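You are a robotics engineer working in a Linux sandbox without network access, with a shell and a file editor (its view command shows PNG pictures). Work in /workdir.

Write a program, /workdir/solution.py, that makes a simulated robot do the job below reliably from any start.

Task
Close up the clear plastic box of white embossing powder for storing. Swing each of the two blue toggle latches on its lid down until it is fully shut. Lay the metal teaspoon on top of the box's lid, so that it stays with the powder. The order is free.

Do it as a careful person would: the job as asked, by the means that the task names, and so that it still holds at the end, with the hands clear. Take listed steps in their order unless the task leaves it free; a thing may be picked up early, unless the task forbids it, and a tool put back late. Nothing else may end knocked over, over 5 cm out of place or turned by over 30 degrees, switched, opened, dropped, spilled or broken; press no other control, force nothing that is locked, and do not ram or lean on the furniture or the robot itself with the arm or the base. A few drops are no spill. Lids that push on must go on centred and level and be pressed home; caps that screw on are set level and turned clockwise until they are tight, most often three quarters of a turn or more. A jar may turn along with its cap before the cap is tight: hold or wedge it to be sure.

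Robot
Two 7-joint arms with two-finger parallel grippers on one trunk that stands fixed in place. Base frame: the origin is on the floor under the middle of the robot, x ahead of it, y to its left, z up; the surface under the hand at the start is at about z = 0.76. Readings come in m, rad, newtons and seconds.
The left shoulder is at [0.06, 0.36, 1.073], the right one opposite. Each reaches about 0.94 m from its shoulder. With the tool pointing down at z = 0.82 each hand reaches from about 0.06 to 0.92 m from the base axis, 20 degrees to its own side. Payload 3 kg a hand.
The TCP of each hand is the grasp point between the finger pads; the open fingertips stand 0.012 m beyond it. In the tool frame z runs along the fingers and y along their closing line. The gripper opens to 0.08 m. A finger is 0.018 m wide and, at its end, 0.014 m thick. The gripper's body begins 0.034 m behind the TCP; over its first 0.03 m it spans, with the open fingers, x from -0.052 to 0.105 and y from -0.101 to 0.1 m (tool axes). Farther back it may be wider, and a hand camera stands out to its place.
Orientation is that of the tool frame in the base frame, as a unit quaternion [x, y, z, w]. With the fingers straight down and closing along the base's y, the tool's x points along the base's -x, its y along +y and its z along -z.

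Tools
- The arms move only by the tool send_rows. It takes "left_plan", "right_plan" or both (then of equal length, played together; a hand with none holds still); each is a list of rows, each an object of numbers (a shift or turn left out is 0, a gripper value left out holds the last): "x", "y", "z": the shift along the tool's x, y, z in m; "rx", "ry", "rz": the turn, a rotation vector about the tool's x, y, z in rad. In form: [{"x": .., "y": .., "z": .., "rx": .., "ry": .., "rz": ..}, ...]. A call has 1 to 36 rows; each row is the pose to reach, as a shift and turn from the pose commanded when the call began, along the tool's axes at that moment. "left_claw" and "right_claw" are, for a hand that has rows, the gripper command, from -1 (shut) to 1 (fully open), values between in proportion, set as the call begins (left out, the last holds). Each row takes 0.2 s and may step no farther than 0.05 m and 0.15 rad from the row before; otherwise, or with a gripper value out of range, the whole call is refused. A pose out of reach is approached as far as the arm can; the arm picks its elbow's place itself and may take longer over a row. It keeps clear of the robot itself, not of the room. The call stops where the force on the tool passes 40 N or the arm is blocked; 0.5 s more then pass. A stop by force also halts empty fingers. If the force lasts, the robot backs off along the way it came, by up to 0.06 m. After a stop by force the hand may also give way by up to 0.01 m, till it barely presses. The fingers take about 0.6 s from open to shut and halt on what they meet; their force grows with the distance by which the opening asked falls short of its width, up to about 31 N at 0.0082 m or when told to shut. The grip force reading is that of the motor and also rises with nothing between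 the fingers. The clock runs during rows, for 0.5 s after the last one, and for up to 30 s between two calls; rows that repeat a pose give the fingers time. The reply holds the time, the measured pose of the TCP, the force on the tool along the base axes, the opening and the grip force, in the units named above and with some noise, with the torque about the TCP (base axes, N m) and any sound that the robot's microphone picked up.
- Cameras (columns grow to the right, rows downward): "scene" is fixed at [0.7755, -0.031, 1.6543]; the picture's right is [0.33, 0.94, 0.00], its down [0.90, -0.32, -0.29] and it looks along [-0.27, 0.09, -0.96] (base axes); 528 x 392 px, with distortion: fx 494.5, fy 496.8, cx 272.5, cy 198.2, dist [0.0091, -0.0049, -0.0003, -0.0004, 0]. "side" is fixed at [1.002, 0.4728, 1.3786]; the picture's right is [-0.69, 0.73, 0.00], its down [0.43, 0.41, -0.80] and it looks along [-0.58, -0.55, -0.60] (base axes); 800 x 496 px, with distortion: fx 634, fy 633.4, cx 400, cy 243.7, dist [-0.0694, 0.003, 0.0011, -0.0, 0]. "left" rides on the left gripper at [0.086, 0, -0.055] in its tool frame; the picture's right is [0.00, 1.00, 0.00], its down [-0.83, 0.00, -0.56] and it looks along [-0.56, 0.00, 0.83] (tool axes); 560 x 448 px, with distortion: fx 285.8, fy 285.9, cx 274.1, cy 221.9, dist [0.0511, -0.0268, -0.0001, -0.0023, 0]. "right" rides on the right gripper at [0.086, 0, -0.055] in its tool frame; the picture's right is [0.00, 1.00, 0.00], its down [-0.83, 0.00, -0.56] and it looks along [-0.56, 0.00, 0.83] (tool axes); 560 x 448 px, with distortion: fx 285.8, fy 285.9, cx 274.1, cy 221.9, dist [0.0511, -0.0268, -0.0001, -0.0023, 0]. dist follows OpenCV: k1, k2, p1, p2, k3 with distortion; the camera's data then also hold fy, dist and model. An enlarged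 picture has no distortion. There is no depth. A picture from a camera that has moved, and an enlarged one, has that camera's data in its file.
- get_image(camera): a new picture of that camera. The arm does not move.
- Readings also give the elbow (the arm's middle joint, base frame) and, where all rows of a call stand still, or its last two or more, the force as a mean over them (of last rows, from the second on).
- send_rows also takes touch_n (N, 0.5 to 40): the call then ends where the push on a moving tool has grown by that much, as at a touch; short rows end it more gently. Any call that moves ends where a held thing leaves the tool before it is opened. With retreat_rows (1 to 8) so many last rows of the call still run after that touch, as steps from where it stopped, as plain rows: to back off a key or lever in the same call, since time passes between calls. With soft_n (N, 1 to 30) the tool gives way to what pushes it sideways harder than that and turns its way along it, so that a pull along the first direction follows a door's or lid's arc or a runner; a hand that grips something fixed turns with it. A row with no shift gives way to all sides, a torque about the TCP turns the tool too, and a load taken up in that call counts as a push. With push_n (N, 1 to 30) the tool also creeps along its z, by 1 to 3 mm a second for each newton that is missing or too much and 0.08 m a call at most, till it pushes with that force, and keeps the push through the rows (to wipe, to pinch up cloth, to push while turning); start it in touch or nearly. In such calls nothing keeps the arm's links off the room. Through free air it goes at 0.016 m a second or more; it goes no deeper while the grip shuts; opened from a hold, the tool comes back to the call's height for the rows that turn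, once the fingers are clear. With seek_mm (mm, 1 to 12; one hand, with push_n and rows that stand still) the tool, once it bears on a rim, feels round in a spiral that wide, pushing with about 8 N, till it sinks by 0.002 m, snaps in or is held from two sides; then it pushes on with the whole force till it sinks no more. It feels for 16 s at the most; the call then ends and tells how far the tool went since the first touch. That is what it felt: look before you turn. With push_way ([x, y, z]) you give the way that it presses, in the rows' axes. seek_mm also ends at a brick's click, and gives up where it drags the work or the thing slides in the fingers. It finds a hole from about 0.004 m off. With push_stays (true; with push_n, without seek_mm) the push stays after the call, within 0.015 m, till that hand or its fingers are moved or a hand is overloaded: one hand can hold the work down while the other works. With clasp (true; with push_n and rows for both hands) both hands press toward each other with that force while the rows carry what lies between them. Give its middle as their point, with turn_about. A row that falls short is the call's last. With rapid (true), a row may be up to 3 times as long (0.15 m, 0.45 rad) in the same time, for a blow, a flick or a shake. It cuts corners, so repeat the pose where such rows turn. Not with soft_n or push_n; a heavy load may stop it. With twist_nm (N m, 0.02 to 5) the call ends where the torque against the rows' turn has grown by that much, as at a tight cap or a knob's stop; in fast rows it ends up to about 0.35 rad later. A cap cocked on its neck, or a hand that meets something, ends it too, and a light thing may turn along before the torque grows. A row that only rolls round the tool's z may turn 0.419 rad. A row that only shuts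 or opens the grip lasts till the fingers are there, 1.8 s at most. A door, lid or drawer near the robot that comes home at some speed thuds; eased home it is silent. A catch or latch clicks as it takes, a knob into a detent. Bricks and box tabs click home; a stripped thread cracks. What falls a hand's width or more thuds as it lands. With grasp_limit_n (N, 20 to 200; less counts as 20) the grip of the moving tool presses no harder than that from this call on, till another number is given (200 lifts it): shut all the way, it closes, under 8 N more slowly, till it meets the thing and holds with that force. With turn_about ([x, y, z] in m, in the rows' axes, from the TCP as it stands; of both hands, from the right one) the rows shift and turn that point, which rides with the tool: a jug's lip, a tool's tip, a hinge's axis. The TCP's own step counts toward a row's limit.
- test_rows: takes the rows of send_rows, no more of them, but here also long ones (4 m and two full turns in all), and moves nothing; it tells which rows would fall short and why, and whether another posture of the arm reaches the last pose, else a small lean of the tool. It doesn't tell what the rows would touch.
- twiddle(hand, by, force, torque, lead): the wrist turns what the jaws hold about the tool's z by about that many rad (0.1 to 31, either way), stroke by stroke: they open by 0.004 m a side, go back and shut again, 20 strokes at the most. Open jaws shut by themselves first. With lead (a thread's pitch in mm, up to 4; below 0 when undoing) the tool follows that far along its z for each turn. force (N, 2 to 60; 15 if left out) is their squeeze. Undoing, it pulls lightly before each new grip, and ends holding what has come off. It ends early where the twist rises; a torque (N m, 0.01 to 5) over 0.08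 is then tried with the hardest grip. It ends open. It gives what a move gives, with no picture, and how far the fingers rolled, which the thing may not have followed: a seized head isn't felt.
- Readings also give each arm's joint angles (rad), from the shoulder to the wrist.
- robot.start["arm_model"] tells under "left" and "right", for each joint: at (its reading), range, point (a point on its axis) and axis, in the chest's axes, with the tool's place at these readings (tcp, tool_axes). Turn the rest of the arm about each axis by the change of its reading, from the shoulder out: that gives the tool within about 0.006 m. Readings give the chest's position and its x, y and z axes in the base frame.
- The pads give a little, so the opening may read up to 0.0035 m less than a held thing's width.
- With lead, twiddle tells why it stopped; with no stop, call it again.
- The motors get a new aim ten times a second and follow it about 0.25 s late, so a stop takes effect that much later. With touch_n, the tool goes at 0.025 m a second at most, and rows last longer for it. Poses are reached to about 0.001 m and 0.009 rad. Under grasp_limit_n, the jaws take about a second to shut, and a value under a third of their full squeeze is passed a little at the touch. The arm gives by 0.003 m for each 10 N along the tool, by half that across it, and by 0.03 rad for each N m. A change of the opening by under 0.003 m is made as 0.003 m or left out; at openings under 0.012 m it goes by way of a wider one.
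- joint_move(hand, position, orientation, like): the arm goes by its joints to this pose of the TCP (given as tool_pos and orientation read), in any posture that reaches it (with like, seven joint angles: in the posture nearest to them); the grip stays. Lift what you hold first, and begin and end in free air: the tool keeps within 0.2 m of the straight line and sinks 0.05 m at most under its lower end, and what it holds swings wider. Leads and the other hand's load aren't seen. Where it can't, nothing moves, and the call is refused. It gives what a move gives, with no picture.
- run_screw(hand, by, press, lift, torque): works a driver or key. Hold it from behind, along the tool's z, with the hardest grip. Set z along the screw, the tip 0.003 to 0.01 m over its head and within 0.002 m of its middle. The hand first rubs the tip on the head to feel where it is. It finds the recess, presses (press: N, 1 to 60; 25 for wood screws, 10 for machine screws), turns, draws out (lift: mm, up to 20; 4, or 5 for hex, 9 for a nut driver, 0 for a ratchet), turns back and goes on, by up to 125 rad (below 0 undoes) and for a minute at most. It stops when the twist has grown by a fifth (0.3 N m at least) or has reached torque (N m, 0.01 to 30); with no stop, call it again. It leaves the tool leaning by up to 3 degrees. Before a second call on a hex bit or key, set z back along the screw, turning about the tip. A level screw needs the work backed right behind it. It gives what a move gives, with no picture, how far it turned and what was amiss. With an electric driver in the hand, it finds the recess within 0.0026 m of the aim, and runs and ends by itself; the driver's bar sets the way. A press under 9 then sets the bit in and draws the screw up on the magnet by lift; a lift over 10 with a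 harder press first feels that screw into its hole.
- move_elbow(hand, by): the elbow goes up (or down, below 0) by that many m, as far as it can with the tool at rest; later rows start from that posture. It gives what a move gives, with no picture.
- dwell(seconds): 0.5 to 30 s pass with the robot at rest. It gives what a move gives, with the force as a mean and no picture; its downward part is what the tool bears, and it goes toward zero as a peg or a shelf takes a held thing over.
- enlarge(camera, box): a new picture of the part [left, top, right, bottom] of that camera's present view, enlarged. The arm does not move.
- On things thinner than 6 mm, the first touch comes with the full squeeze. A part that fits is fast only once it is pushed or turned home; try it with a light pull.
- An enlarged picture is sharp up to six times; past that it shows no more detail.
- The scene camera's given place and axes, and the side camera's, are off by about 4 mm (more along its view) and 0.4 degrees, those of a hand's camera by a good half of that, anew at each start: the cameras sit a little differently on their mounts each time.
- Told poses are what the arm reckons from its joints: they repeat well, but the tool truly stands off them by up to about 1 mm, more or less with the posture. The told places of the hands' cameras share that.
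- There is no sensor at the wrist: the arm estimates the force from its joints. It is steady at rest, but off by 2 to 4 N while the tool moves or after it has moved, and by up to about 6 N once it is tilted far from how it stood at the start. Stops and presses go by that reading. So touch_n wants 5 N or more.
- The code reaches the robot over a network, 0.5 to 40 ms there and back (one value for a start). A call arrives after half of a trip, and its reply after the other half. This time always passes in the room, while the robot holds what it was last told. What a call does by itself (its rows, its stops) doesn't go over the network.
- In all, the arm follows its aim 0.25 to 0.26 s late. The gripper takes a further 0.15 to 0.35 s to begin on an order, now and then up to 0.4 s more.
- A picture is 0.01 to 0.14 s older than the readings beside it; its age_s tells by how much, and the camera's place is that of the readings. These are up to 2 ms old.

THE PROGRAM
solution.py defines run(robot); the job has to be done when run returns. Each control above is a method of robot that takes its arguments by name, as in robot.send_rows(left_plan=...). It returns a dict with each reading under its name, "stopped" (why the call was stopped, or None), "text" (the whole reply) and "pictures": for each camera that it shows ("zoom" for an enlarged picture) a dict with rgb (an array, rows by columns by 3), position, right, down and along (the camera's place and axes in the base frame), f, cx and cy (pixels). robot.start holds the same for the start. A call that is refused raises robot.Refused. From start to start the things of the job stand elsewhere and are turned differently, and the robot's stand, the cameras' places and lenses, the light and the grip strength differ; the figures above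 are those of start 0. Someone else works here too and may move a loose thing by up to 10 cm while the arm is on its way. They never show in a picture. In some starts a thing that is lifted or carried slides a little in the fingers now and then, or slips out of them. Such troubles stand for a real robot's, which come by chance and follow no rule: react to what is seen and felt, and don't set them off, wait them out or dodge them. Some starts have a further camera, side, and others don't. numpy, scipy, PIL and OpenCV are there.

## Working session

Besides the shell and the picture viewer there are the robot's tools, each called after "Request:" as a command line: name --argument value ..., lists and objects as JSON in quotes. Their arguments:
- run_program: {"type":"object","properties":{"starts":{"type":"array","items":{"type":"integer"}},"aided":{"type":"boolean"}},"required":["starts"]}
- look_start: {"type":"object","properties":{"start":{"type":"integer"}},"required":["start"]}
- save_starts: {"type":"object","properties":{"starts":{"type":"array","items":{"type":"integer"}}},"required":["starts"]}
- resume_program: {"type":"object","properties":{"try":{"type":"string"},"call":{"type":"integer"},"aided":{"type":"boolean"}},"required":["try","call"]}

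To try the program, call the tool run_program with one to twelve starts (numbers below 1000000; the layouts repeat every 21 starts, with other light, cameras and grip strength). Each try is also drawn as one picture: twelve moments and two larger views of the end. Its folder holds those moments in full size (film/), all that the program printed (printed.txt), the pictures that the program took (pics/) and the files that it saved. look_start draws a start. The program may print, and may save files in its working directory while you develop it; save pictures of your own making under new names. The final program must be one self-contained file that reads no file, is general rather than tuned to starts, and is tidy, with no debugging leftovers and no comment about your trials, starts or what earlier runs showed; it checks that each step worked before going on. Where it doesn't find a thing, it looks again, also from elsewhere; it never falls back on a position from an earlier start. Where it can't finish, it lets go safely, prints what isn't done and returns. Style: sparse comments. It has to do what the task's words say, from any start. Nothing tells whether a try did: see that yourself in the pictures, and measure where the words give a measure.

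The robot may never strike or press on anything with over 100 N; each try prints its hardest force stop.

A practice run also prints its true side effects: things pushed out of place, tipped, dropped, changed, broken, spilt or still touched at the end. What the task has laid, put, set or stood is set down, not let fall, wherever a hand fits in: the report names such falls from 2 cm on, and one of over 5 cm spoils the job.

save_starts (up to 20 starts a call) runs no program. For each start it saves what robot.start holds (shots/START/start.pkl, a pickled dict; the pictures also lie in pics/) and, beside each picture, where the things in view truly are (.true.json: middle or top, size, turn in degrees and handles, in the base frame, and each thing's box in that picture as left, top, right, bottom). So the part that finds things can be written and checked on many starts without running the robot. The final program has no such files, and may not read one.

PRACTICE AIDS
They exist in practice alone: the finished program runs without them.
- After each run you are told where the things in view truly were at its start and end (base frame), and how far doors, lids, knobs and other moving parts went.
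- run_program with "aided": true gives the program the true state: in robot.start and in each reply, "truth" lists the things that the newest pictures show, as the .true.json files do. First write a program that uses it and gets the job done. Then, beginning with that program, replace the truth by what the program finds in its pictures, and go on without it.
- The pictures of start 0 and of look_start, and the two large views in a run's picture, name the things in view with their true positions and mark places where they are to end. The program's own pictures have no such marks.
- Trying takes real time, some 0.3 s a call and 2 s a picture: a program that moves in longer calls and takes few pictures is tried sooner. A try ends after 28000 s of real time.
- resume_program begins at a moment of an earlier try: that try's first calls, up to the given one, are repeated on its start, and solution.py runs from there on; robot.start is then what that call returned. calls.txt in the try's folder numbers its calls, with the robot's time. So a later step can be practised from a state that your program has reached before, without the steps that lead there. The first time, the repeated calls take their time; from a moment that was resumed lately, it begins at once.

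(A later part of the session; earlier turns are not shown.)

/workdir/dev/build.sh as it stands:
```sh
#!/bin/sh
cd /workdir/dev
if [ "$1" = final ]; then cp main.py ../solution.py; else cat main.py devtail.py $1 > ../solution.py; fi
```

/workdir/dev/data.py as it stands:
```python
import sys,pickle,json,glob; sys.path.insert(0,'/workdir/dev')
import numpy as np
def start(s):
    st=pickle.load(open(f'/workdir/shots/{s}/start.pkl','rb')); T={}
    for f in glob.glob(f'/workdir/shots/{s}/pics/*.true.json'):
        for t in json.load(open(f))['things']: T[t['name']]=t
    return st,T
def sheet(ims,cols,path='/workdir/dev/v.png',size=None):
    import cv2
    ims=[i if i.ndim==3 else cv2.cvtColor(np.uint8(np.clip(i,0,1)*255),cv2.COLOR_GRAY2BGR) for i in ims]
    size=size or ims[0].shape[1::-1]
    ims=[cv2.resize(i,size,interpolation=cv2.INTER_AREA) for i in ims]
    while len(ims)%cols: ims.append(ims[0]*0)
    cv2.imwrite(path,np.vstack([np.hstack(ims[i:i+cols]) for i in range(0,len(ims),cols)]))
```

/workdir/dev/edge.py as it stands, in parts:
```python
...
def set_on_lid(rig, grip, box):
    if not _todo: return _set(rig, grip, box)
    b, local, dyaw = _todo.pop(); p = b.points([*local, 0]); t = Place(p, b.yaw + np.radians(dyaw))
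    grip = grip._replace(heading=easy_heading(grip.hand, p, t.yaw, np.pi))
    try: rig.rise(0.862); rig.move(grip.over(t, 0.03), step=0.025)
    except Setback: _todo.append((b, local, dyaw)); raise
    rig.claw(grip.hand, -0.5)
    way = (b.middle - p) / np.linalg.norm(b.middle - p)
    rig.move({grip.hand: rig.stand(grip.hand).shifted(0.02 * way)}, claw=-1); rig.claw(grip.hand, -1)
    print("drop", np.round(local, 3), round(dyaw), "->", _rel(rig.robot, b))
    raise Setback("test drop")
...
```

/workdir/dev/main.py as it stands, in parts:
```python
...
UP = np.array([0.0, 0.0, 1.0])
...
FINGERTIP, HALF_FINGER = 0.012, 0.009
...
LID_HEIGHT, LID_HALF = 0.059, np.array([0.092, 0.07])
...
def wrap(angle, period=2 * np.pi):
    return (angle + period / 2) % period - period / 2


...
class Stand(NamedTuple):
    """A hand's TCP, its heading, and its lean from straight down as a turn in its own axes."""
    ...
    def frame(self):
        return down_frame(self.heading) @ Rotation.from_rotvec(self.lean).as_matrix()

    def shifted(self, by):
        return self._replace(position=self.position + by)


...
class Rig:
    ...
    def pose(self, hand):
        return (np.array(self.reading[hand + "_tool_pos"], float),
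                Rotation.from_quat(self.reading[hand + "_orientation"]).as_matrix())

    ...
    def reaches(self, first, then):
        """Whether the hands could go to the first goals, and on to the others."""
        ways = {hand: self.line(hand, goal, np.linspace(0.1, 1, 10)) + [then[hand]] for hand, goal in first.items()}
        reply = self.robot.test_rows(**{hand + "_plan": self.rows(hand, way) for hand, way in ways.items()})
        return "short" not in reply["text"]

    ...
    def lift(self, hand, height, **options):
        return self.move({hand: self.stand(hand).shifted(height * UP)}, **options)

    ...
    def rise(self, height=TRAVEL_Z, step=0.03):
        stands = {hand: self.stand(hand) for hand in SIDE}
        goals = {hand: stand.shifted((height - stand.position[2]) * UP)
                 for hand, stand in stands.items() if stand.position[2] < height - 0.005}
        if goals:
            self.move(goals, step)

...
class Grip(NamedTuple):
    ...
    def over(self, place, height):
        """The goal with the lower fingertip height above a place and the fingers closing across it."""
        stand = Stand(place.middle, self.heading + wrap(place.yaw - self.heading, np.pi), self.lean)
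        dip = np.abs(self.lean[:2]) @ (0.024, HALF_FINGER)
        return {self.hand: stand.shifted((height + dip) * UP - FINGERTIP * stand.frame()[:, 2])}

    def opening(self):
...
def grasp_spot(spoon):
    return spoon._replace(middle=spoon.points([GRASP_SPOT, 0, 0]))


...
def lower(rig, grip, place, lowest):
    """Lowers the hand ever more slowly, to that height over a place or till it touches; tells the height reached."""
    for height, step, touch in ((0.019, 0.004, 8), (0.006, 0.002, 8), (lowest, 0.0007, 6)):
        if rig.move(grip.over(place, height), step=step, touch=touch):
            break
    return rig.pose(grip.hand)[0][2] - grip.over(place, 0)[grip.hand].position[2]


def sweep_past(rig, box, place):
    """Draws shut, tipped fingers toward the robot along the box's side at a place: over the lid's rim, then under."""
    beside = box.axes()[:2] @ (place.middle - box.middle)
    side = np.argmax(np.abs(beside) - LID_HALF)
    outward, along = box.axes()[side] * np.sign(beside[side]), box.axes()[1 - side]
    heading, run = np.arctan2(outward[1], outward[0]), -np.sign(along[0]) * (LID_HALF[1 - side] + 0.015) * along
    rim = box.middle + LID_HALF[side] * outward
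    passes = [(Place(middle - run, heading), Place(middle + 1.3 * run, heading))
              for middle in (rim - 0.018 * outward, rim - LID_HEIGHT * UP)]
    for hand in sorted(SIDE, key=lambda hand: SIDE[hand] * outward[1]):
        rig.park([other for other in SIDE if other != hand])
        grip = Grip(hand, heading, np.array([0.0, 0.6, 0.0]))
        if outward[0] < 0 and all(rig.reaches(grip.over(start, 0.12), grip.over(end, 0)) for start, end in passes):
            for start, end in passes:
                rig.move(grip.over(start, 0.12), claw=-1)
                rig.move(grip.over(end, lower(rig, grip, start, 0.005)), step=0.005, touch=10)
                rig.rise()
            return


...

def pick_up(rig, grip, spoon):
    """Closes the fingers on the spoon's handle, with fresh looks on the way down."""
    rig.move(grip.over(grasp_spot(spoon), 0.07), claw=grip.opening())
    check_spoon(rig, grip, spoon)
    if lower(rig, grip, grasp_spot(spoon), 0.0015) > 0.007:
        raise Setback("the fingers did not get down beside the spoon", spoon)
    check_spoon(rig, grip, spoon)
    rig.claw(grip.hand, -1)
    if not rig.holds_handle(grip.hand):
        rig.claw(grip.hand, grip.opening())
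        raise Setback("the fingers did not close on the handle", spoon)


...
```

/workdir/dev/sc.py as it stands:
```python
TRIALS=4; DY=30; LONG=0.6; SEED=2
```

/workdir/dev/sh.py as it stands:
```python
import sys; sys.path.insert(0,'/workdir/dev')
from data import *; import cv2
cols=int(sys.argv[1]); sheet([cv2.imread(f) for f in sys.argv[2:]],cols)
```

```bash
cd /workdir/runs; grep -n "did not get down" 026_start41/log.txt | head -3; n=$(grep -n "did not get down" 026_start41/log.txt | head -1 | cut -d: -f1); sed -n "$((n-10)),$((n+45))p" 026_start41/log.txt | cut -c1-200; grep -n "TEST" 026_start3/log.txt | tail -4 | cut -c1-330; grep -n "out of reach" -B10 026_start41/log.txt | head -14 | cut -c1-250
```

```text
105:SETBACK the fingers did not get down beside the spoon
115:SETBACK the fingers did not get down beside the spoon
130:SETBACK the fingers did not get down beside the spoon
  find_spoons (0.6265 0.0210 0.7600 125.3 s0.91) 0.8s
SETBACK the spoon is not where it was
reaches {'left': (-55, array([-0.2469, -0.0393,  0.    ]))} True
move t=84.7 {'claw': 1} l [0.6238 0.0206 0.8977] err [-0.   0.9 -0.2] w0.0796 F[-1.7 -0.6 -0.9]  
look left
  find_spoons (0.6262 0.0203 0.7600 124.9 s0.89) 0.8s
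move t=87.0 {'claw': -0.5} l [0.6261 0.0147 0.8478] err [ 0.2 -1.1 -0.1] w0.0203 F[-1.2 -1.3 -1.6]  
look left
  fit_spoon (0.6261 0.0197 0.7600 125.0 s0.84) 0.0s
move t=89.5 {'step': 0.004, 'touch': 8} l [0.6271 0.0153 0.8238] err [ 1.2 -0.5 26.9] w0.0203 F[-1.  -1.1  1. ] stopped in row 9 (left hand): the force on the tool changed by as much as was asked; the
SETBACK the fingers did not get down beside the spoon
move t=90.7 {} l [0.626  0.0158 0.8888] err [-1.1  0.5 -1.2] w0.0203 F[-0.6 -0.8 -0.3]  
reaches {'left': (-55, array([-0.2472, -0.0375,  0.    ]))} True
move t=92.0 {'claw': 1} l [0.6241 0.0185 0.8981] err [ 0.5 -0.5  0.2] w0.0800 F[-0.7 -0.7 -0.4]  
look left
  find_spoons (0.6264 0.0207 0.7600 125.2 s0.89) 0.8s
move t=94.3 {'claw': -0.5} l [0.6265 0.0165 0.8476] err [ 0.5  0.4 -0.3] w0.0199 F[ 0.4 -1.2 -1.1]  
look left
  fit_spoon (0.6263 0.0200 0.7600 125.2 s0.84) 0.1s
move t=96.7 {'step': 0.004, 'touch': 8} l [0.6262 0.0163 0.8239] err [ 0.2  0.2 27. ] w0.0203 F[-0.1 -1.1  0.7] stopped in row 9 (left hand): the force on the tool changed by as much as was asked; the
SETBACK the fingers did not get down beside the spoon
move t=97.8 {} l [0.6258 0.0168 0.8885] err [-0.4  0.5 -1.5] w0.0199 F[-1.2 -0.9 -1.3]  
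move t=101.7 {'claw': 1} l [0.5008 0.4787 1.0007] err [ 0.8 -1.3  0.7] w0.0800 F[-0.7  0.4  0.8] r [ 0.4998 -0.4802  1.0003] err [-0.2 -0.2  0.3] w0.0800 F[-2.2  0.6 -0.3]  
look scene
  find_spoons (0.6178 0.0226 0.7600 125.2 s0.89) 1.8s
   TEST ['left_plan'] left hand would fall short: row 8, 9, 10, 11 (row 8: joint 2, 7 at its end (1 is at the shoulder); short by 0.007 m and 0.628 rad; another posture of the arm reaches the last pos
reaches {'left': (125, array([0.247 , 0.0389, 0.    ]))} False
reaches {'left': (305, array([-0.247 , -0.0389,  0.    ]))} True
move t=106.8 {'claw': 1} l [0.6145 0.0205 0.8976] err [-0.6 -0.8 -0.3] w0.0800 F[-1.8  0.2 -0.3]  
look left
  find_spoons (0.6262 0.0210 0.7600 124.9 s0.88) 0.7s
move t=109.7 {'claw': -0.5} l [0.6258 0.0183 0.8489] err [-0.1  1.9  1. ] w0.0199 F[-1.1 -1.2 -0.7]  
look left
  fit_spoon (0.6262 0.0202 0.7600 125.0 s0.85) 0.0s
move t=112.1 {'step': 0.004, 'touch': 8} l [0.6259 0.017  0.8242] err [ 0.   0.6 27.3] w0.0199 F[-1.1  0.1 -0.1] stopped in row 9 (left hand): the force on the tool changed by as much as was asked; th
SETBACK the fingers did not get down beside the spoon
move t=113.3 {} l [0.6259 0.0173 0.8897] err [ 0.   0.3 -0.3] w0.0199 F[-2.2 -0.7 -3. ]  
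   TEST ['left_plan'] left hand would fall short: row 11 (row 11: joint 2, 7 at its end (1 is at the shoulder); short by 0.1 m and 0.017 rad; another posture of the arm reaches the last pose)
reaches {'left': (125, array([0.2472, 0.0374, 0.    ]))} False
reaches {'left': (305, array([-0.2472, -0.0374,  0.    ]))} True
move t=114.6 {'claw': 1} l [0.6239 0.0197 0.8982] err [0.3 0.1 0.3] w0.0800 F[-0.4 -1.9 -0.9]  
look left
  find_spoons (0.6264 0.0205 0.7600 125.2 s0.88) 0.8s
move t=116.8 {'claw': -0.5} l [0.6256 0.0154 0.8479] err [-0.5 -0.5  0. ] w0.0203 F[-0.6 -1.9 -1.4]  
look left
  fit_spoon (0.6259 0.0205 0.7600 125.2 s0.84) 0.0s
move t=119.1 {'step': 0.004, 'touch': 8} l [0.6259 0.0159 0.8243] err [-0.2 -0.  27.4] w0.0203 F[-2.2 -0.5  0.1] stopped in row 9 (left hand): the force on the tool changed by as much as was asked; th
SETBACK the fingers did not get down beside the spoon
move t=120.2 {} l [0.6265 0.0162 0.8895] err [ 0.6  0.3 -0.5] w0.0203 F[-1.1 -0.2 -0.9]  
reaches {'left': (-55, array([-0.247 , -0.0386,  0.    ]))} True
move t=121.6 {'claw': 1} l [0.6238 0.0188 0.8979] err [ 0.  -0.4 -0. ] w0.0800 F[-0.3 -0.7 -1. ]  
look left
  find_spoons (0.6259 0.0208 0.7600 125.0 s0.89) 0.8s
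move t=123.9 {'claw': -0.5} l [0.6251 0.0161 0.8479] err [-0.5 -0.1 -0. ] w0.0199 F[-1.8 -1.5  0.6]  
look left
  fit_spoon (0.6265 0.0205 0.7600 125.0 s0.84) 0.0s
1289:   TEST ['right_plan'] right hand would fall short: row 9, 10, 11 (row 9: the arm is stretched; short by 0.012 m and 0.035 rad; another posture of the arm reaches the last pose)
1291:   TEST ['left_plan'] left hand would fall short: row 8, 9 (row 8: joint 7 at its end (1 is at the shoulder); short by 0.001 m and 0.157 rad; another posture of the arm reaches the last pose)
1324:   TEST ['right_plan'] right hand would fall short: row 9, 10, 11 (row 9: the arm is stretched; short by 0.012 m and 0.035 rad; another posture of the arm reaches the last pose)
1326:   TEST ['left_plan'] left hand would fall short: row 8, 9 (row 8: joint 7 at its end (1 is at the shoulder); short by 0.001 m and 0.157 rad; another posture of the arm reaches the last pose)
322-move t=347.5 {'claw': 1} r [ 0.5    -0.4801  0.9995] err [ 0.  -0.1 -0.5] w0.0800 F[-0.8  0.6 -0.9]  
323-   TEST ['left_plan'] left hand would fall short: row 6, 7, 8, 9, 10, 11 (row 6: the arm is stretched; short by 0.023 m and 0.017 rad; no clear posture reaches the last pose from here)
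324-reaches {'left': (-95, array([0.2, 0. , 0. ]))} False
325-   TEST ['left_plan'] left hand would fall short: row 7, 8, 9, 10, 11 (row 7: the arm is stretched; short by 0.016 m and 0.14 rad; no clear posture reaches the last pose from here)
326-reaches {'left': (85, array([0.2, 0. , 0. ]))} False
327-move t=350.6 {'claw': 1} l [0.5005 0.4794 1.0008] err [ 0.5 -0.6  0.8] w0.0796 F[-0.8 -1.2  0.1]  
328-   TEST ['right_plan'] right hand would fall short: row 6, 7, 8, 9, 10, 11 (row 6: the arm is stretched; short by 0.038 m and 0.052 rad; no clear posture reaches the last pose from here)
329-reaches {'right': (85, array([0.2, 0. , 0. ]))} False
330-   TEST ['right_plan'] right hand would fall short: row 6, 7, 8, 9, 10, 11 (row 6: the arm is stretched; short by 0.025 m and 0.105 rad; no clear posture reaches the last pose from here)
331-reaches {'right': (265, array([0.2, 0. , 0. ]))} False
332:SETBACK the spoon is out of reach
--
357-move t=382.4 {'claw': 1} r [ 0.5003 -0.4802  0.9998] err [ 0.3 -0.2 -0.2] w0.0800 F[-0.3  0.9 -0.7]  
358-   TEST ['left_plan'] left hand would fall short: row 6, 7, 8, 9, 10, 11 (row 6: the arm is stretched; short by 0.022 m and 0.017 rad; no clear posture reaches the last pose from here)
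```

```bash
cd /workdir/dev; python3 - <<'E'
s=open('main.py').read()
def rep(a,b):
    global s
    assert s.count(a)==1,(s.count(a),a)
    s=s.replace(a,b)
rep('''        """The goal with the lower fingertip height above a place and the fingers closing across it."""
        stand = Stand(place.middle, self.heading + wrap(place.yaw - self.heading, np.pi), self.lean)
        dip = np.abs(self.lean[:2]) @ (0.024, HALF_FINGER)
        return {self.hand: stand.shifted((height + dip) * UP - FINGERTIP * stand.frame()[:, 2])}
''','''        """The goal with the fingers pointing at a place and closing across it, their lower tip at that height."""
        stand = Stand(place.middle, self.heading + wrap(place.yaw - self.heading, np.pi), self.lean)
        pointing, dip = stand.frame()[:, 2], np.abs(self.lean[:2]) @ (0.024, HALF_FINGER)
        return {self.hand: stand.shifted(dip * UP + (height / pointing[2] - FINGERTIP) * pointing)}
''')
rep('''    heading, run = np.arctan2(outward[1], outward[0]), -np.sign(along[0]) * (LID_HALF[1 - side] + 0.015) * along
''','''    heading = np.arctan2(outward[1], outward[0] - 0.6)
    run = -np.sign(along[0]) * (LID_HALF[1 - side] + 0.015) * along
''')
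open('main.py','w').write(s)
E
./build.sh "sc.py edge.py"; grep -n "rig.rise()" main.py
```

```text
511:            rig.rise()
563:    rig.rise()
656:                rig.rise()
723:    rig.rise()
```

```bash
cd /workdir/dev; python3 - <<'E'
s=open('main.py').read()
def rep(a,b):
    global s
    assert s.count(a)==1,(s.count(a),a)
    s=s.replace(a,b)
rep('''    def shifted(self, by):
        return self._replace(position=self.position + by)
''','''    def raised(self, by):
        """Drawn back along the fingers till it is that much higher."""
        pointing = self.frame()[:, 2]
        return self._replace(position=self.position + by / pointing[2] * pointing)
''')
rep('''        pointing, dip = stand.frame()[:, 2], np.abs(self.lean[:2]) @ (0.024, HALF_FINGER)
        return {self.hand: stand.shifted(dip * UP + (height / pointing[2] - FINGERTIP) * pointing)}
''','''        dip = np.abs(self.lean[:2]) @ (0.024, HALF_FINGER)
        lowest = stand._replace(position=place.middle + dip * UP - FINGERTIP * stand.frame()[:, 2])
        return {self.hand: lowest.raised(height)}
''')
rep("self.stand(hand).shifted(height * UP)","self.stand(hand).raised(height)")
rep("stand.shifted((height - stand.position[2]) * UP)","stand.raised(height - stand.position[2])")
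open('main.py','w').write(s)
E
grep -n shifted main.py edge.py resume.py
python3 - <<'E'
s=open('/workdir/dev/edge.py').read()
s=s.replace("rig.stand(grip.hand).shifted(0.02 * way)","rig.stand(grip.hand)._replace(position=rig.pose(grip.hand)[0] + 0.02 * way)")
open('/workdir/dev/edge.py','w').write(s)
E
./build.sh "sc.py edge.py"
```

```text
edge.py:17:    rig.move({grip.hand: rig.stand(grip.hand).shifted(0.02 * way)}, claw=-1); rig.claw(grip.hand, -1)
```

Request:
run_program --starts '[3,41]' --aided true

```text
start 3: the program ran to its end; ended at 1579 s after 846 calls; force stops 0; side effects: spoon was dropped, not set down; teaspoon was let fall 8 cm into its place; picture: runs/027_start3/film.png
truly, at the start (base frame, m): right powder box latch middle [0.724, -0.069, 0.821], turned to 100.0 degrees (shut 0.0, open 100.0); left powder box latch middle [0.637, 0.103, 0.821], turned to 100.0 degrees (shut 0.0, open 100.0); teaspoon middle [0.297, 0.21, 0.767], turned 137.0 degrees; powder box lid middle [0.681, 0.017, 0.815], turned -63.0 degrees; large clear stamp middle [0.595, -0.205, 0.769], turned -82.0 degrees; heat tool switch middle [0.678, -0.277, 0.792], turned to -0.0 degrees (shut 0.0, open -22.0); heat tool middle [0.712, -0.3, 0.792], turned 10.0 degrees; powder tray middle [0.665, 0.27, 0.77], turned -4.0 degrees; anti-static powder brush middle [0.742, -0.131, 0.778], turned 13.0 degrees; craft mat middle [0.75, -0.15, 0.761], turned -90.0 degrees; wire stand middle [0.777, -0.289, 0.773], turned to -0.0 degrees (shut 0.0, open 62.0); cross-lock tweezers middle [0.757, -0.391, 0.77], turned -6.0 degrees; brush cap middle [0.748, -0.077, 0.774], turned 13.0 degrees; tweezer arm middle [0.739, -0.397, 0.768], turned to -0.0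 degrees (shut 0.0, open 4.0); scrap paper middle [0.675, 0.42, 0.76], its own corners [[0.598, 0.468, 0.76], [0.604, 0.364, 0.76], [0.752, 0.371, 0.76], [0.746, 0.476, 0.76]], 100% lying open; embossing powder box middle [0.681, 0.017, 0.789], turned -63.0 degrees
truly, at the end (base frame, m): right powder box latch middle [0.736, -0.081, 0.811], turned to -0.0 degrees (shut 0.0, open 100.0); left powder box latch middle [0.66, 0.088, 0.811], turned to -0.0 degrees (shut 0.0, open 100.0); teaspoon middle [0.698, 0.006, 0.827], turned 114.0 degrees; powder box lid middle [0.698, 0.004, 0.815], turned -66.0 degrees; piece of twine middle [0.541, 0.518, 0.761]; scrap paper middle [0.675, 0.42, 0.76], its own corners [[0.598, 0.468, 0.76], [0.604, 0.364, 0.76], [0.752, 0.371, 0.76], [0.746, 0.476, 0.76]], 100% lying open; dust cloth middle [0.665, 0.595, 0.761], its own corners [[0.592, 0.68, 0.761], [0.579, 0.523, 0.764], [0.735, 0.509, 0.764], [0.749, 0.667, 0.762]], 100% lying open; heat tool switch middle [0.678, -0.277, 0.792], turned to -0.0 degrees (shut 0.0, open -22.0); heat tool middle [0.712, -0.3, 0.792], turned 10.0 degrees; tweezer arm middle [0.739, -0.397, 0.768], turned to -0.0 degrees (shut 0.0, open 4.0); cross-lock tweezers middle [0.757, -0.391, 0.77], turned -6.0 degrees; powder tray middle [0.665, 0.27, 0.77], turned -4.0 degrees; gel pen middle [0.603, -0.725, 0.764], turned -92.0 degrees; heat tool cord middle [0.768, -0.554, 0.768]; large clear stamp middle [0.595, -0.205, 0.769], turned -82.0 degrees; gift box lid middle [0.81, 0.61, 0.794], turned -82.0 degrees
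truly, parts that move: right powder box latch turns from 0 (shut) to 100 (open) degrees: 100 at the start, 0 to 100 on the way, -0 at the end; left powder box latch turns from 0 (shut) to 100 (open) degrees: 100 at the start, -0 to 100 on the way, -0 at the end; heat tool switch turns from 0 (shut) to -22 (open) degrees: -0 at the start, -0 to -0 on the way, -0 at the end; wire stand turns from 0 (shut) to 62 (open) degrees: -0 at the start, -0 to -0 on the way, -0 at the end; tweezer arm turns from 0 (shut) to 4 (open) degrees: -0 at the start, -0 to -0 on the way, -0 at the end
Setback: the spoon slipped out.
Setback: the spoon is not where it was.
drop [-0.103 -0.032] 16 -> [-0.102 -0.014] z0.813 yaw 14 tilt 47 box [0. 0.]
Setback: the spoon slipped out.
Setback: the spoon is not where it was.
Setback: the fingers did not get down beside the spoon.
Setback: a hand fell short of its goal.
Setback: the spoon slipped out.
Setback: the spoon is not in sight.
  -> OK 235s [0.013 0.006] z0.826 yaw -0 tilt 13 box [ 9. -6.]
drop [-0.1   -0.029] -21 -> [-0.101 -0.032] z0.805 yaw -7 tilt 33 box [ 9. -6.]
Setback: the spoon slipped out.
Setback: the spoon is not where it was.
Setback: a hand fell short of its goal.
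  swept -> [-0.13   0.004] z0.770 yaw 90 tilt 18 box [ 9. -6.]
Setback: the spoon seemed to lie against the box.
  -> OK 194s [0.014 0.007] z0.826 yaw -0 tilt 18 box [ 9. -6.]
drop [-0.112 -0.022] 9 -> [-0.1   -0.017] z0.805 yaw 9 tilt 33 box [ 9. -6.]
Setback: the spoon slipped out.
Setback: the spoon is not where it was.
Setback: a hand fell short of its goal.
Setback: a hand fell short of its goal.
Setback: the spoon is not where it was.
Setback: the fingers did not get down beside the spoon.
Setback: a hand fell short of its goal.
Setback: the fingers did not close on the handle.
Setback: a hand fell short of its goal.
Setback: a hand fell short of its goal.
Setback: a hand fell short of its goal.
Setback: a hand fell short of its goal.
Setback: a hand fell short of its goal.
Setback: a hand fell short of its goal.
Setback: the spoon is not in sight.
  swept -> [-0.082 -0.114] z0.769 yaw 45 tilt 18 box [ 18. -12.]
Setback: the spoon seemed to lie against the box.
  -> OK 957s [0.025 0.011] z0.826 yaw -0 tilt 18 box [ 18. -12.]
drop [ 0.004 -0.084] 27 -> [ 0.007 -0.099] z0.771 yaw 7 tilt 176 box [ 18. -12.]
Setback: the spoon slipped out.
Setback: the spoon is not where it was.
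Setback: the fingers did not close on the handle.
Setback: the fingers did not close on the handle.
Setback: the fingers did not close on the handle.
Setback: the spoon slipped out.
  -> OK 177s [0.017 0.012] z0.827 yaw -2 tilt 176 box [ 18. -12.]

start 41: the program ran to its end; ended at 722 s after 495 calls; force stops 0; side effects: teaspoon was let fall 4 cm into its place; picture: runs/027_start41/film.png
truly, at the start (base frame, m): right powder box latch middle [0.774, -0.069, 0.821], turned to 100.0 degrees (shut 0.0, open 100.0); left powder box latch middle [0.687, 0.104, 0.821], turned to 100.0 degrees (shut 0.0, open 100.0); teaspoon middle [0.434, -0.086, 0.767], turned 43.0 degrees; powder box lid middle [0.731, 0.017, 0.815], turned -63.0 degrees; large clear stamp middle [0.645, -0.205, 0.769], turned -82.0 degrees; heat tool switch middle [0.728, -0.277, 0.792], turned to -0.0 degrees (shut 0.0, open -22.0); heat tool middle [0.762, -0.3, 0.792], turned 10.0 degrees; powder tray middle [0.715, 0.27, 0.77], turned -4.0 degrees; anti-static powder brush middle [0.792, -0.131, 0.778], turned 13.0 degrees; craft mat middle [0.8, -0.15, 0.761], turned -90.0 degrees; wire stand middle [0.827, -0.289, 0.773], turned to -0.0 degrees (shut 0.0, open 62.0); scrap paper middle [0.725, 0.42, 0.76], its own corners [[0.648, 0.469, 0.76], [0.654, 0.364, 0.76], [0.802, 0.371, 0.76], [0.796, 0.476, 0.76]], 100% lying open; cross-lock tweezers middle [0.807, -0.39, 0.77], turned -6.0 degrees; brush cap middle [0.798, -0.077, 0.774], turned 13.0 degrees; tweezer arm middle [0.789, -0.397, 0.768], turned to -0.0 degrees (shut 0.0, open 4.0); embossing powder box middle [0.731, 0.017, 0.789], turned -63.0 degrees
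truly, at the end (base frame, m): right powder box latch middle [0.775, -0.067, 0.811], turned to -0.0 degrees (shut 0.0, open 100.0); left powder box latch middle [0.694, 0.1, 0.811], turned to -0.0 degrees (shut 0.0, open 100.0); teaspoon middle [0.548, 0.029, 0.765], turned -50.0 degrees; powder box lid middle [0.735, 0.017, 0.815], turned -64.0 degrees; piece of twine middle [0.59, 0.518, 0.761]; scrap paper middle [0.725, 0.42, 0.76], its own corners [[0.648, 0.469, 0.76], [0.654, 0.364, 0.76], [0.802, 0.371, 0.76], [0.796, 0.476, 0.76]], 100% lying open; dust cloth middle [0.715, 0.595, 0.761], its own corners [[0.642, 0.68, 0.761], [0.629, 0.523, 0.764], [0.785, 0.51, 0.764], [0.799, 0.667, 0.762]], 100% lying open; heat tool switch middle [0.728, -0.277, 0.792], turned to -0.0 degrees (shut 0.0, open -22.0); heat tool middle [0.762, -0.299, 0.792], turned 10.0 degrees; gel pen middle [0.654, -0.724, 0.764], turned -92.0 degrees; tweezer arm middle [0.789, -0.397, 0.768], turned to -0.0 degrees (shut 0.0, open 4.0); powder tray middle [0.715, 0.27, 0.77], turned -4.0 degrees; cross-lock tweezers middle [0.807, -0.39, 0.77], turned -6.0 degrees; large clear stamp middle [0.645, -0.205, 0.769], turned -82.0 degrees; heat tool cord middle [0.818, -0.554, 0.768]; gift box lid middle [0.86, 0.61, 0.794], turned -82.0 degrees
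truly, parts that move: right powder box latch turns from 0 (shut) to 100 (open) degrees: 100 at the start, -0 to 100 on the way, -0 at the end; left powder box latch turns from 0 (shut) to 100 (open) degrees: 100 at the start, -0 to 100 on the way, -0 at the end; heat tool switch turns from 0 (shut) to -22 (open) degrees: -0 at the start, -0 to -0 on the way, -0 at the end; wire stand turns from 0 (shut) to 62 (open) degrees: -0 at the start, -0 to -0 on the way, -0 at the end; tweezer arm turns from 0 (shut) to 4 (open) degrees: -0 at the start, -0 to -0 on the way, -0 at the end
drop [-0.061 -0.082] 27 -> [-0.046 -0.091] z0.770 yaw 7 tilt 18 box [-0. -1.]
Setback: the spoon slipped out.
Setback: the spoon is not where it was.
  -> OK 68s [ 0.001 -0.003] z0.826 yaw 3 tilt 13 box [ 2. -1.]
drop [-0.101 -0.043] -9 -> [-0.09  -0.075] z0.770 yaw -42 tilt 18 box [ 2. -1.]
Setback: the spoon slipped out.
Setback: the spoon is not where it was.
Setback: the fingers did not get down beside the spoon.
  swept -> [-0.143 -0.102] z0.769 yaw -51 tilt 13 box [ 4. -1.]
Setback: the spoon seemed to lie against the box.
Setback: the spoon slipped out.
Setback: the spoon is not where it was.
  -> OK 143s [0.008 0.001] z0.826 yaw -2 tilt 5 box [ 4. -1.]
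drop [-0.043 -0.087] 16 -> [-0.039 -0.099] z0.770 yaw 16 tilt 0 box [ 4. -1.]
Setback: the spoon slipped out.
Setback: the spoon is not where it was.
Setback: the spoon slipped out.
Setback: the spoon is not where it was.
Setback: the fingers did not close on the handle.
Setback: the fingers did not close on the handle.
Setback: the fingers did not close on the handle.
Setback: the fingers did not close on the handle.
Setback: the fingers did not close on the handle.
Setback: the fingers did not close on the handle.
Setback: the fingers did not close on the handle.
Setback: the fingers did not close on the handle.
Setback: the fingers did not close on the handle.
Setback: the fingers did not close on the handle.
Setback: the fingers did not close on the handle.
Setback: the fingers did not close on the handle.
Setback: the fingers did not close on the handle.
Setback: the fingers did not close on the handle.
Setback: the fingers did not close on the handle.
Setback: the fingers did not close on the handle.
Setback: the fingers did not close on the handle.
Setback: the fingers did not close on the handle.
Setback: the fingers did not close on the handle.
Setback: the fingers did not close on the handle.
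  -> FAILED 24 attempts failed 494s [-0.092 -0.159] z0.765 yaw 13 tilt 171 box [ 4. -1.]
```

```bash
cd /workdir/runs; n=$(grep -n "did not close" 027_start41/log.txt | head -1 | cut -d: -f1); sed -n "$((n-36)),$((n+22))p" 027_start41/log.txt | cut -c1-190; grep -A0 "claw': -1" 027_start41/log.txt | tail -20 | cut -c1-120; ls 027_start41/pics | tail -8
```

```text
move t=255.2 {'claw': -0.5} l [ 0.6036 -0.0005  0.848 ] err [-0.4 -0.5 -0. ] w0.0195 F[ 0.5  0.  -0.6]  
look left
  fit_spoon (0.6259 0.0067 0.7600 -45.9 s0.91) 0.0s
move t=258.6 {'step': 0.004, 'touch': 8} l [0.6156 0.0051 0.7968] err [ 0.1 -0.9 -0.2] w0.0195 F[0.3 0.1 0.3]  
move t=260.6 {'step': 0.002, 'touch': 8} l [0.6188 0.0084 0.7844] err [0.3 0.9 0.4] w0.0195 F[-0.9 -0.4  0.9]  
move t=263.1 {'step': 0.0007, 'touch': 6} l [0.6191 0.0083 0.781 ] err [-0.4  0.2  1.5] w0.0195 F[-0.3  0.   0.8] stopped in row 8 (left hand): the force on the tool changed by as much as wa
look left
  fit_spoon (0.6261 0.0067 0.7600 -45.6 s0.75) 0.0s
move t=264.7 {'claw': -1} l [0.6191 0.0083 0.7812] err [0.  0.  0.2] w0.0051 F[-0.2  0.   0.7]  
SETBACK stopped in row 6 (left hand): the held thing left the tool; the commanded pose i
move t=266.7 {} l [ 0.5996 -0.0015  0.8663] err [ 0.  -0.1 -0.3] w0.0000 F[ 0.1 -0.6  0.2] stopped in row 6 (left hand): the held thing left the tool; the commanded pose is now the  
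SETBACK the spoon slipped out
move t=267.4 {} l [ 0.5946 -0.0037  0.8899] err [ 0.4  0.5 -0.1] w0.0000 F[-1.4  0.6 -2.5]  
move t=270.6 {'claw': 1} l [0.5002 0.4797 1.0012] err [ 0.2 -0.3  1.2] w0.0800 F[ 0.3 -0.7  0.1]  
reaches {'right': (134, array([0.1642, 0.0511, 0.    ]))} True
move t=275.3 {'claw': 1} r [ 0.5788 -0.0118  0.8963] err [-0.3 -0.   0.1] w0.0800 F[-0.1 -0.6 -0.4]  
look right
  find_spoons (0.5429 0.0169 0.7600 -26.5 s0.83) 0.7s
SETBACK the spoon is not where it was
move t=280.7 {'claw': 1} l [0.5001 0.4795 1.    ] err [ 0.1 -0.5  0. ] w0.0800 F[-0.7 -0.9 -0.2] r [ 0.4999 -0.4809  0.9993] err [-0.1 -0.9 -0.7] w0.0800 F[-0.6  1.4 -0.2]  
look scene
  find_spoons (0.5314 0.0205 0.7600 -24.9 s0.84) 1.7s
reaches {'left': (-25, array([-0.0799, -0.0675,  0.    ]))} True
move t=286.1 {'claw': 1} l [0.5165 0.0148 0.8945] err [-2.3  0.1  0. ] w0.0800 F[-1.5 -0.1  0.6]  
look left
  find_spoons (0.5366 0.0193 0.7600 -26.0 s0.83) 0.8s
move t=289.1 {'claw': -0.5} l [0.5252 0.0177 0.8453] err [0.1 0.1 0.8] w0.0195 F[-0.9 -1.6 -0.4]  
look left
  fit_spoon (0.5372 0.0194 0.7600 -26.0 s0.82) 0.0s
move t=292.5 {'step': 0.004, 'touch': 8} l [0.5305 0.0189 0.7928] err [ 0.5 -0.8 -0.7] w0.0195 F[-1.5  0.4  0.7]  
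move t=294.4 {'step': 0.002, 'touch': 8} l [0.5312 0.02   0.7799] err [-0.1 -0.3 -0.6] w0.0195 F[-0.6 -0.1  0.9]  
move t=296.1 {'step': 0.0007, 'touch': 6} l [0.5313 0.0211 0.7767] err [-0.4  0.6  0.7] w0.0195 F[-0.5 -0.8  0.8]  
look left
  fit_spoon (0.5398 0.0182 0.7600 -24.9 s0.72) 0.0s
move t=297.3 {'claw': -1} l [0.5312 0.0211 0.777 ] err [-0.1  0.   0.3] w0.0000 F[-0.6 -0.5  1.2]  
move t=298.5 {'claw': -0.5} l [0.5312 0.0211 0.7769] err [ 0.   0.  -0.1] w0.0199 F[-0.3 -0.6  0.3]  
SETBACK the fingers did not close on the handle
move t=299.8 {} l [0.5202 0.0166 0.89  ] err [-0.5  0.5  0. ] w0.0199 F[-0.4 -1.4 -1.1]  
reaches {'left': (-26, array([-0.0859, -0.0655,  0.    ]))} True
move t=301.0 {'claw': 1} l [0.5248 0.0132 0.8943] err [ 1.   0.3 -0.3] w0.0800 F[-0.8  0.  -0.9]  
look left
  find_spoons (0.5370 0.0189 0.7600 -26.5 s0.83) 0.7s
move t=303.2 {'claw': -0.5} l [0.5247 0.0167 0.8443] err [-0.8 -0.  -0.3] w0.0199 F[-1.6 -0.1 -0.5]  
look left
  fit_spoon (0.5376 0.0190 0.7600 -26.4 s0.81) 0.0s
move t=306.4 {'step': 0.004, 'touch': 8} l [0.531  0.0191 0.7934] err [ 0.5 -0.1 -0.2] w0.0199 F[-1.1 -0.2 -1.1]  
move t=308.3 {'step': 0.002, 'touch': 8} l [0.5311 0.0202 0.7799] err [-0.6  0.4 -0.7] w0.0199 F[-0.8 -1.3 -0.7]  
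move t=310.1 {'step': 0.0007, 'touch': 6} l [0.5323 0.0199 0.777 ] err [ 0.1 -0.1  0.9] w0.0199 F[-0.9 -1.5 -0.6]  
look left
  fit_spoon (0.5389 0.0175 0.7600 -26.3 s0.75) 0.0s
move t=311.2 {'claw': -1} l [0.5323 0.0199 0.777 ] err [0. 0. 0.] w0.0000 F[-1.  -1.3 -0.7]  
move t=312.4 {'claw': -0.5} l [0.5323 0.0199 0.777 ] err [0. 0. 0.] w0.0199 F[-0.8 -1.4 -0.6]  
SETBACK the fingers did not close on the handle
move t=313.7 {} l [0.5222 0.0146 0.8903] err [0.3 0.4 0.3] w0.0199 F[-1.  -1.3 -1.9]  
reaches {'left': (154, array([0.0866, 0.0649, 0.    ]))} True
move t=320.0 {'claw': 1} l [0.5246 0.0122 0.8942] err [ 0.4 -0.2 -0.4] w0.0800 F[-0.6 -1.7 -0.2]  
look left
  find_spoons (0.5408 0.0175 0.7600 -26.9 s0.84) 0.6s
move t=322.0 {'claw': -0.5} l [0.5297 0.015  0.8445] err [ 0.4 -0.4 -0.1] w0.0195 F[ 0.2 -1.   0.2]  
--
move t=495.7 {'claw': -1} l [0.5361 0.0319 0.7765] err [0. 0. 0.] w0.0000 F[-0.9  0.6 -0.3]  
--
move t=515.0 {'claw': -1} l [0.5407 0.03   0.7765] err [ 0.   0.  -0.1] w0.0000 F[-1.  -0.2 -1.7]  
--
move t=571.6 {'claw': -1} l [0.5377 0.0314 0.7765] err [-0.1 -0.1  0. ] w0.0000 F[ 0.6  0.1 -0.6]  
--
move t=586.0 {'claw': -1} l [0.5374 0.0322 0.7767] err [ 0.   0.  -0.1] w0.0000 F[-1.5 -1.3 -0.7]  
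--
move t=600.5 {'claw': -1} l [0.5373 0.0322 0.7765] err [ 0.  -0.1  0.2] w0.0000 F[-0.6  0.7 -0.5]  
--
move t=614.2 {'claw': -1} l [0.5393 0.033  0.7772] err [ 0.  -0.1  0. ] w0.0000 F[-1.3  0.1 -1.4]  
--
move t=665.4 {'claw': -1} l [0.5386 0.0332 0.7764] err [-0.1  0.1  0.1] w0.0000 F[-1.4  0.4 -0.8]  
--
move t=679.3 {'claw': -1} l [0.5396 0.0343 0.7778] err [0. 0. 0.] w0.0000 F[-0.9 -0.2 -0.4]  
--
move t=698.5 {'claw': -1} l [0.5425 0.0316 0.7764] err [0. 0. 0.] w0.0000 F[-1.4  0.3  0.1]  
--
move t=712.4 {'claw': -1} l [0.543  0.0317 0.7765] err [0. 0. 0.] w0.0000 F[-0.9 -0.1 -0.4]  
530_left.json
530_left.png
532_left.json
532_left.png
536_left.json
536_left.png
542_scene.json
542_scene.png
```

```bash
cd /workdir/runs; grep -n "fell short" -A1 027_start3/log.txt | cut -c1-170 | head -50
```

```text
131:SETBACK a hand fell short of its goal
132-move t=149.0 {'step': 0.004, 'touch': 8} r [0.6876 0.1591 0.8165] err [-12.3  10.1  22.9] w0.0000 F[ 0.4  0.5 -0.6]  
--
277:SETBACK a hand fell short of its goal
278-move t=314.2 {'step': 0.004, 'touch': 8} r [0.6883 0.1576 0.8118] err [-11.6   8.6  18.2] w0.0000 F[-0.6  1.1  1.4]  
--
399:SETBACK a hand fell short of its goal
400-move t=514.4 {'step': 0.004, 'touch': 8} r [0.6901 0.1545 0.8092] err [-9.8  5.5 15.6] w0.0000 F[-0.6  1.   2.4]  
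--
442:SETBACK a hand fell short of its goal
443-move t=597.3 {'step': 0.004, 'touch': 8} r [0.6879 0.1577 0.8162] err [-12.    8.7  22.6] w0.0000 F[1.8 1.5 0.2]  
--
477:SETBACK a hand fell short of its goal
478-move t=656.5 {'step': 0.004, 'touch': 8} r [0.6907 0.155  0.8098] err [-9.2  6.  16.2] w0.0000 F[ 0.   1.8 -0.4]  
--
562:SETBACK a hand fell short of its goal
563-move t=794.5 {'step': 0.004, 'touch': 8} r [0.689  0.1554 0.8106] err [-10.9   6.4  17. ] w0.0000 F[ 0.6 -0.2  2.6]  
--
605:SETBACK a hand fell short of its goal
606-move t=879.1 {'step': 0.004, 'touch': 8} r [0.6884 0.1573 0.8136] err [-11.5   8.3  20. ] w0.0000 F[0.5 1.8 1.3]  
--
648:SETBACK a hand fell short of its goal
649-move t=962.2 {'step': 0.004, 'touch': 8} r [0.691  0.1543 0.8104] err [-8.9  5.3 16.8] w0.0000 F[0.7 0.4 0.3]  
--
691:SETBACK a hand fell short of its goal
692-move t=1048.1 {'step': 0.004, 'touch': 8} r [0.6875 0.158  0.8166] err [-12.4   9.   23. ] w0.0000 F[-0.2  1.2 -0.5]  
--
734:SETBACK a hand fell short of its goal
735-move t=1131.5 {'step': 0.004, 'touch': 8} r [0.6903 0.1554 0.8099] err [-9.6  6.4 16.3] w0.0000 F[0.  1.9 1.5]  
--
777:SETBACK a hand fell short of its goal
778-move t=1217.2 {'step': 0.004, 'touch': 8} r [0.69   0.1548 0.8101] err [-9.9  5.8 16.5] w0.0000 F[ 0.2  0.8 -0.1]  
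```

```bash
cd /workdir/dev; ls ../runs/027_start41/pics/*.png | tail -8; ls ../runs/027_start41/film; python3 sh.py 2 $(ls ../runs/027_start41/pics/*_left.png | tail -4)
```

```text
../runs/027_start41/pics/510_left.png
../runs/027_start41/pics/517_left.png
../runs/027_start41/pics/520_left.png
../runs/027_start41/pics/524_left.png
../runs/027_start41/pics/530_left.png
../runs/027_start41/pics/532_left.png
../runs/027_start41/pics/536_left.png
../runs/027_start41/pics/542_scene.png
00_0s.png
01_43s.png
02_73s.png
03_106s.png
04_172s.png
05_228s.png
06_312s.png
07_395s.png
08_471s.png
09_553s.png
10_620s.png
11_722s.png
```

View /workdir/dev/v.png

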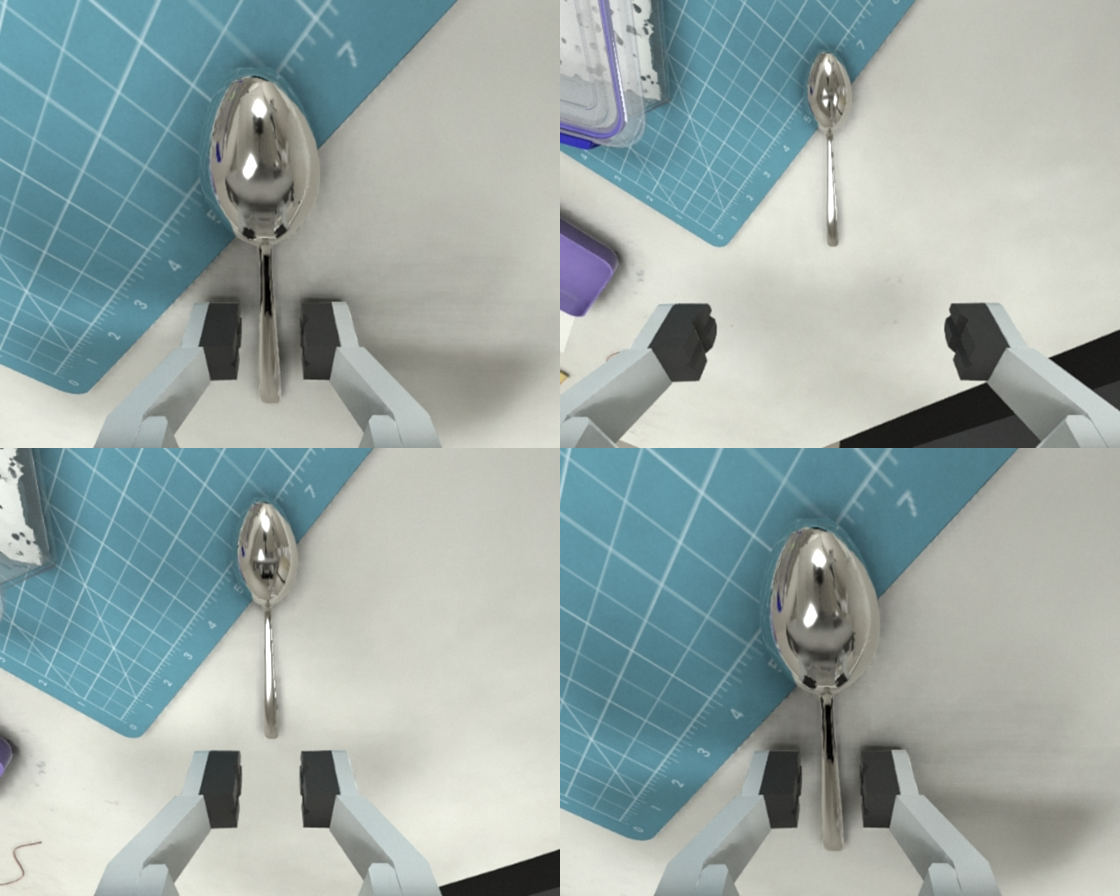

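```bash
cd /workdir/dev; python3 - <<'E'
s=open('main.py').read()
def rep(a,b):
    global s
    assert s.count(a)==1,(s.count(a),a)
    s=s.replace(a,b)
rep('''def pick_up(rig, grip, spoon):
    """Closes the fingers on the spoon's handle, with fresh looks on the way down."""
''','''def pick_up(rig, grip, spoon, till_touch):
    """Closes the fingers on the handle, just above what it lies on or touching that, with looks on the way down."""
''')
rep('''    if lower(rig, grip, grasp_spot(spoon), 0.0015) > 0.007:
''','''    if lower(rig, grip, grasp_spot(spoon), -0.006 if till_touch else 0.0015) > 0.007:
''')
rep('''        pick_up(rig, grip, spoon)
''','''        pick_up(rig, grip, spoon, till_touch=misses > 1)
''')
rep('''        if outward[0] < 0 and all(rig.reaches(grip.over(start, 0.12), grip.over(end, 0)) for start, end in passes):
''','''        if outward[0] < 0 and all(rig.reaches(grip.over(way[0], 0.12), grip.over(end, 0))
                                  for way in passes for end in way):
''')
open('main.py','w').write(s)
E
cat resume.py; tail -5 ../runs/027_start41/calls.txt | cut -c1-200; grep -n " 29[0-9]\.\| 30[01]\." ../runs/027_start41/calls.txt | cut -c1-120 | head -20;  grep -n "=== scenario" -A32 ../runs/027_start3/log.txt | grep "scenario\|look scene" | head
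```

```text
def _rel(robot, box):
    t = {x["name"]: x for x in robot.get_image(camera="scene")["truth"]}; s = t.get("teaspoon"); b = t.get("powder box lid")
    if s is None or b is None: return "unseen"
    c = np.array(s["centre"]); loc = box.axes() @ (c - box.middle)
    return "%s z%.3f yaw %.0f tilt %s box %s" % (np.round(loc[:2], 3), c[2], np.degrees(wrap(np.radians(s["yaw"]) - box.yaw, np.pi)), s.get("tilt"), np.round((np.array(b["centre"][:2]) - box.middle[:2]) * 1000))
_sweep = sweep_past
def sweep_past(rig, box, place):
    _sweep(rig, box, place); rig.rise(); print("  swept ->", _rel(rig.robot, box._replace(yaw=wrap(box.yaw, np.pi))))
ATTEMPTS = 10
def run(robot):
    t = robot.test_rows
    def tr(**k):
        r = t(**k)
        if "short" in r["text"]: print("   TEST", list(k), r["text"][:400].replace("\n", " "), file=_log)
        return r
    robot.test_rows = tr
    r = robot.send_rows(left_plan=[{}] * 4, right_plan=[{}] * 4, left_claw=1, right_claw=1)
    pics = {}
    for c in ("scene", "side", "left", "right"):
        try: pics[c] = robot.get_image(camera=c)["pictures"][c]
        except robot.Refused: pass
    robot.start = dict(r, pictures=pics)
    rig = Rig(robot); low = min((rig.stand(h) for h in SIDE), key=lambda s: s.position[2])
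    rig.park()
    b = {x["name"]: x for x in robot.get_image(camera="scene")["truth"]}["powder box lid"]
    box = Place(np.array([*b["centre"][:2], 0.8185]), np.radians(b["yaw"])); print("begin", _rel(robot, box))
    hint = Place(np.array([*low.position[:2], 0.8185]), low.heading)
    global persist
    _p = persist; persist = lambda *a: _p(*a, hint)
    try: lay_spoon(rig, box); ok = "OK"
    except Setback as x: ok = "FAILED " + str(x)
    rig.park(); print("  ->", ok, _rel(robot, box))
491 713.6 s send_rows
492 714.9 s send_rows
493 719.8 s send_rows
494 722.3 s send_rows
495 722.4 s get_image
201:201 292.5 s send_rows
202:202 294.4 s send_rows
203:203 296.1 s send_rows
204:204 296.1 s get_image
205:205 297.3 s send_rows
206:206 298.5 s send_rows
207:207 299.8 s send_rows
208:208 299.8 s test_rows
209:209 301.0 s send_rows
210:210 301.0 s get_image
27:=== scenario 0
29-look scene
234:=== scenario 1
235-look scene
355:=== scenario 2
356-look scene
897:=== scenario 3
898-look scene
```

```bash
cd /workdir/dev; ./build.sh resume.py
```

```text
(no output)
```

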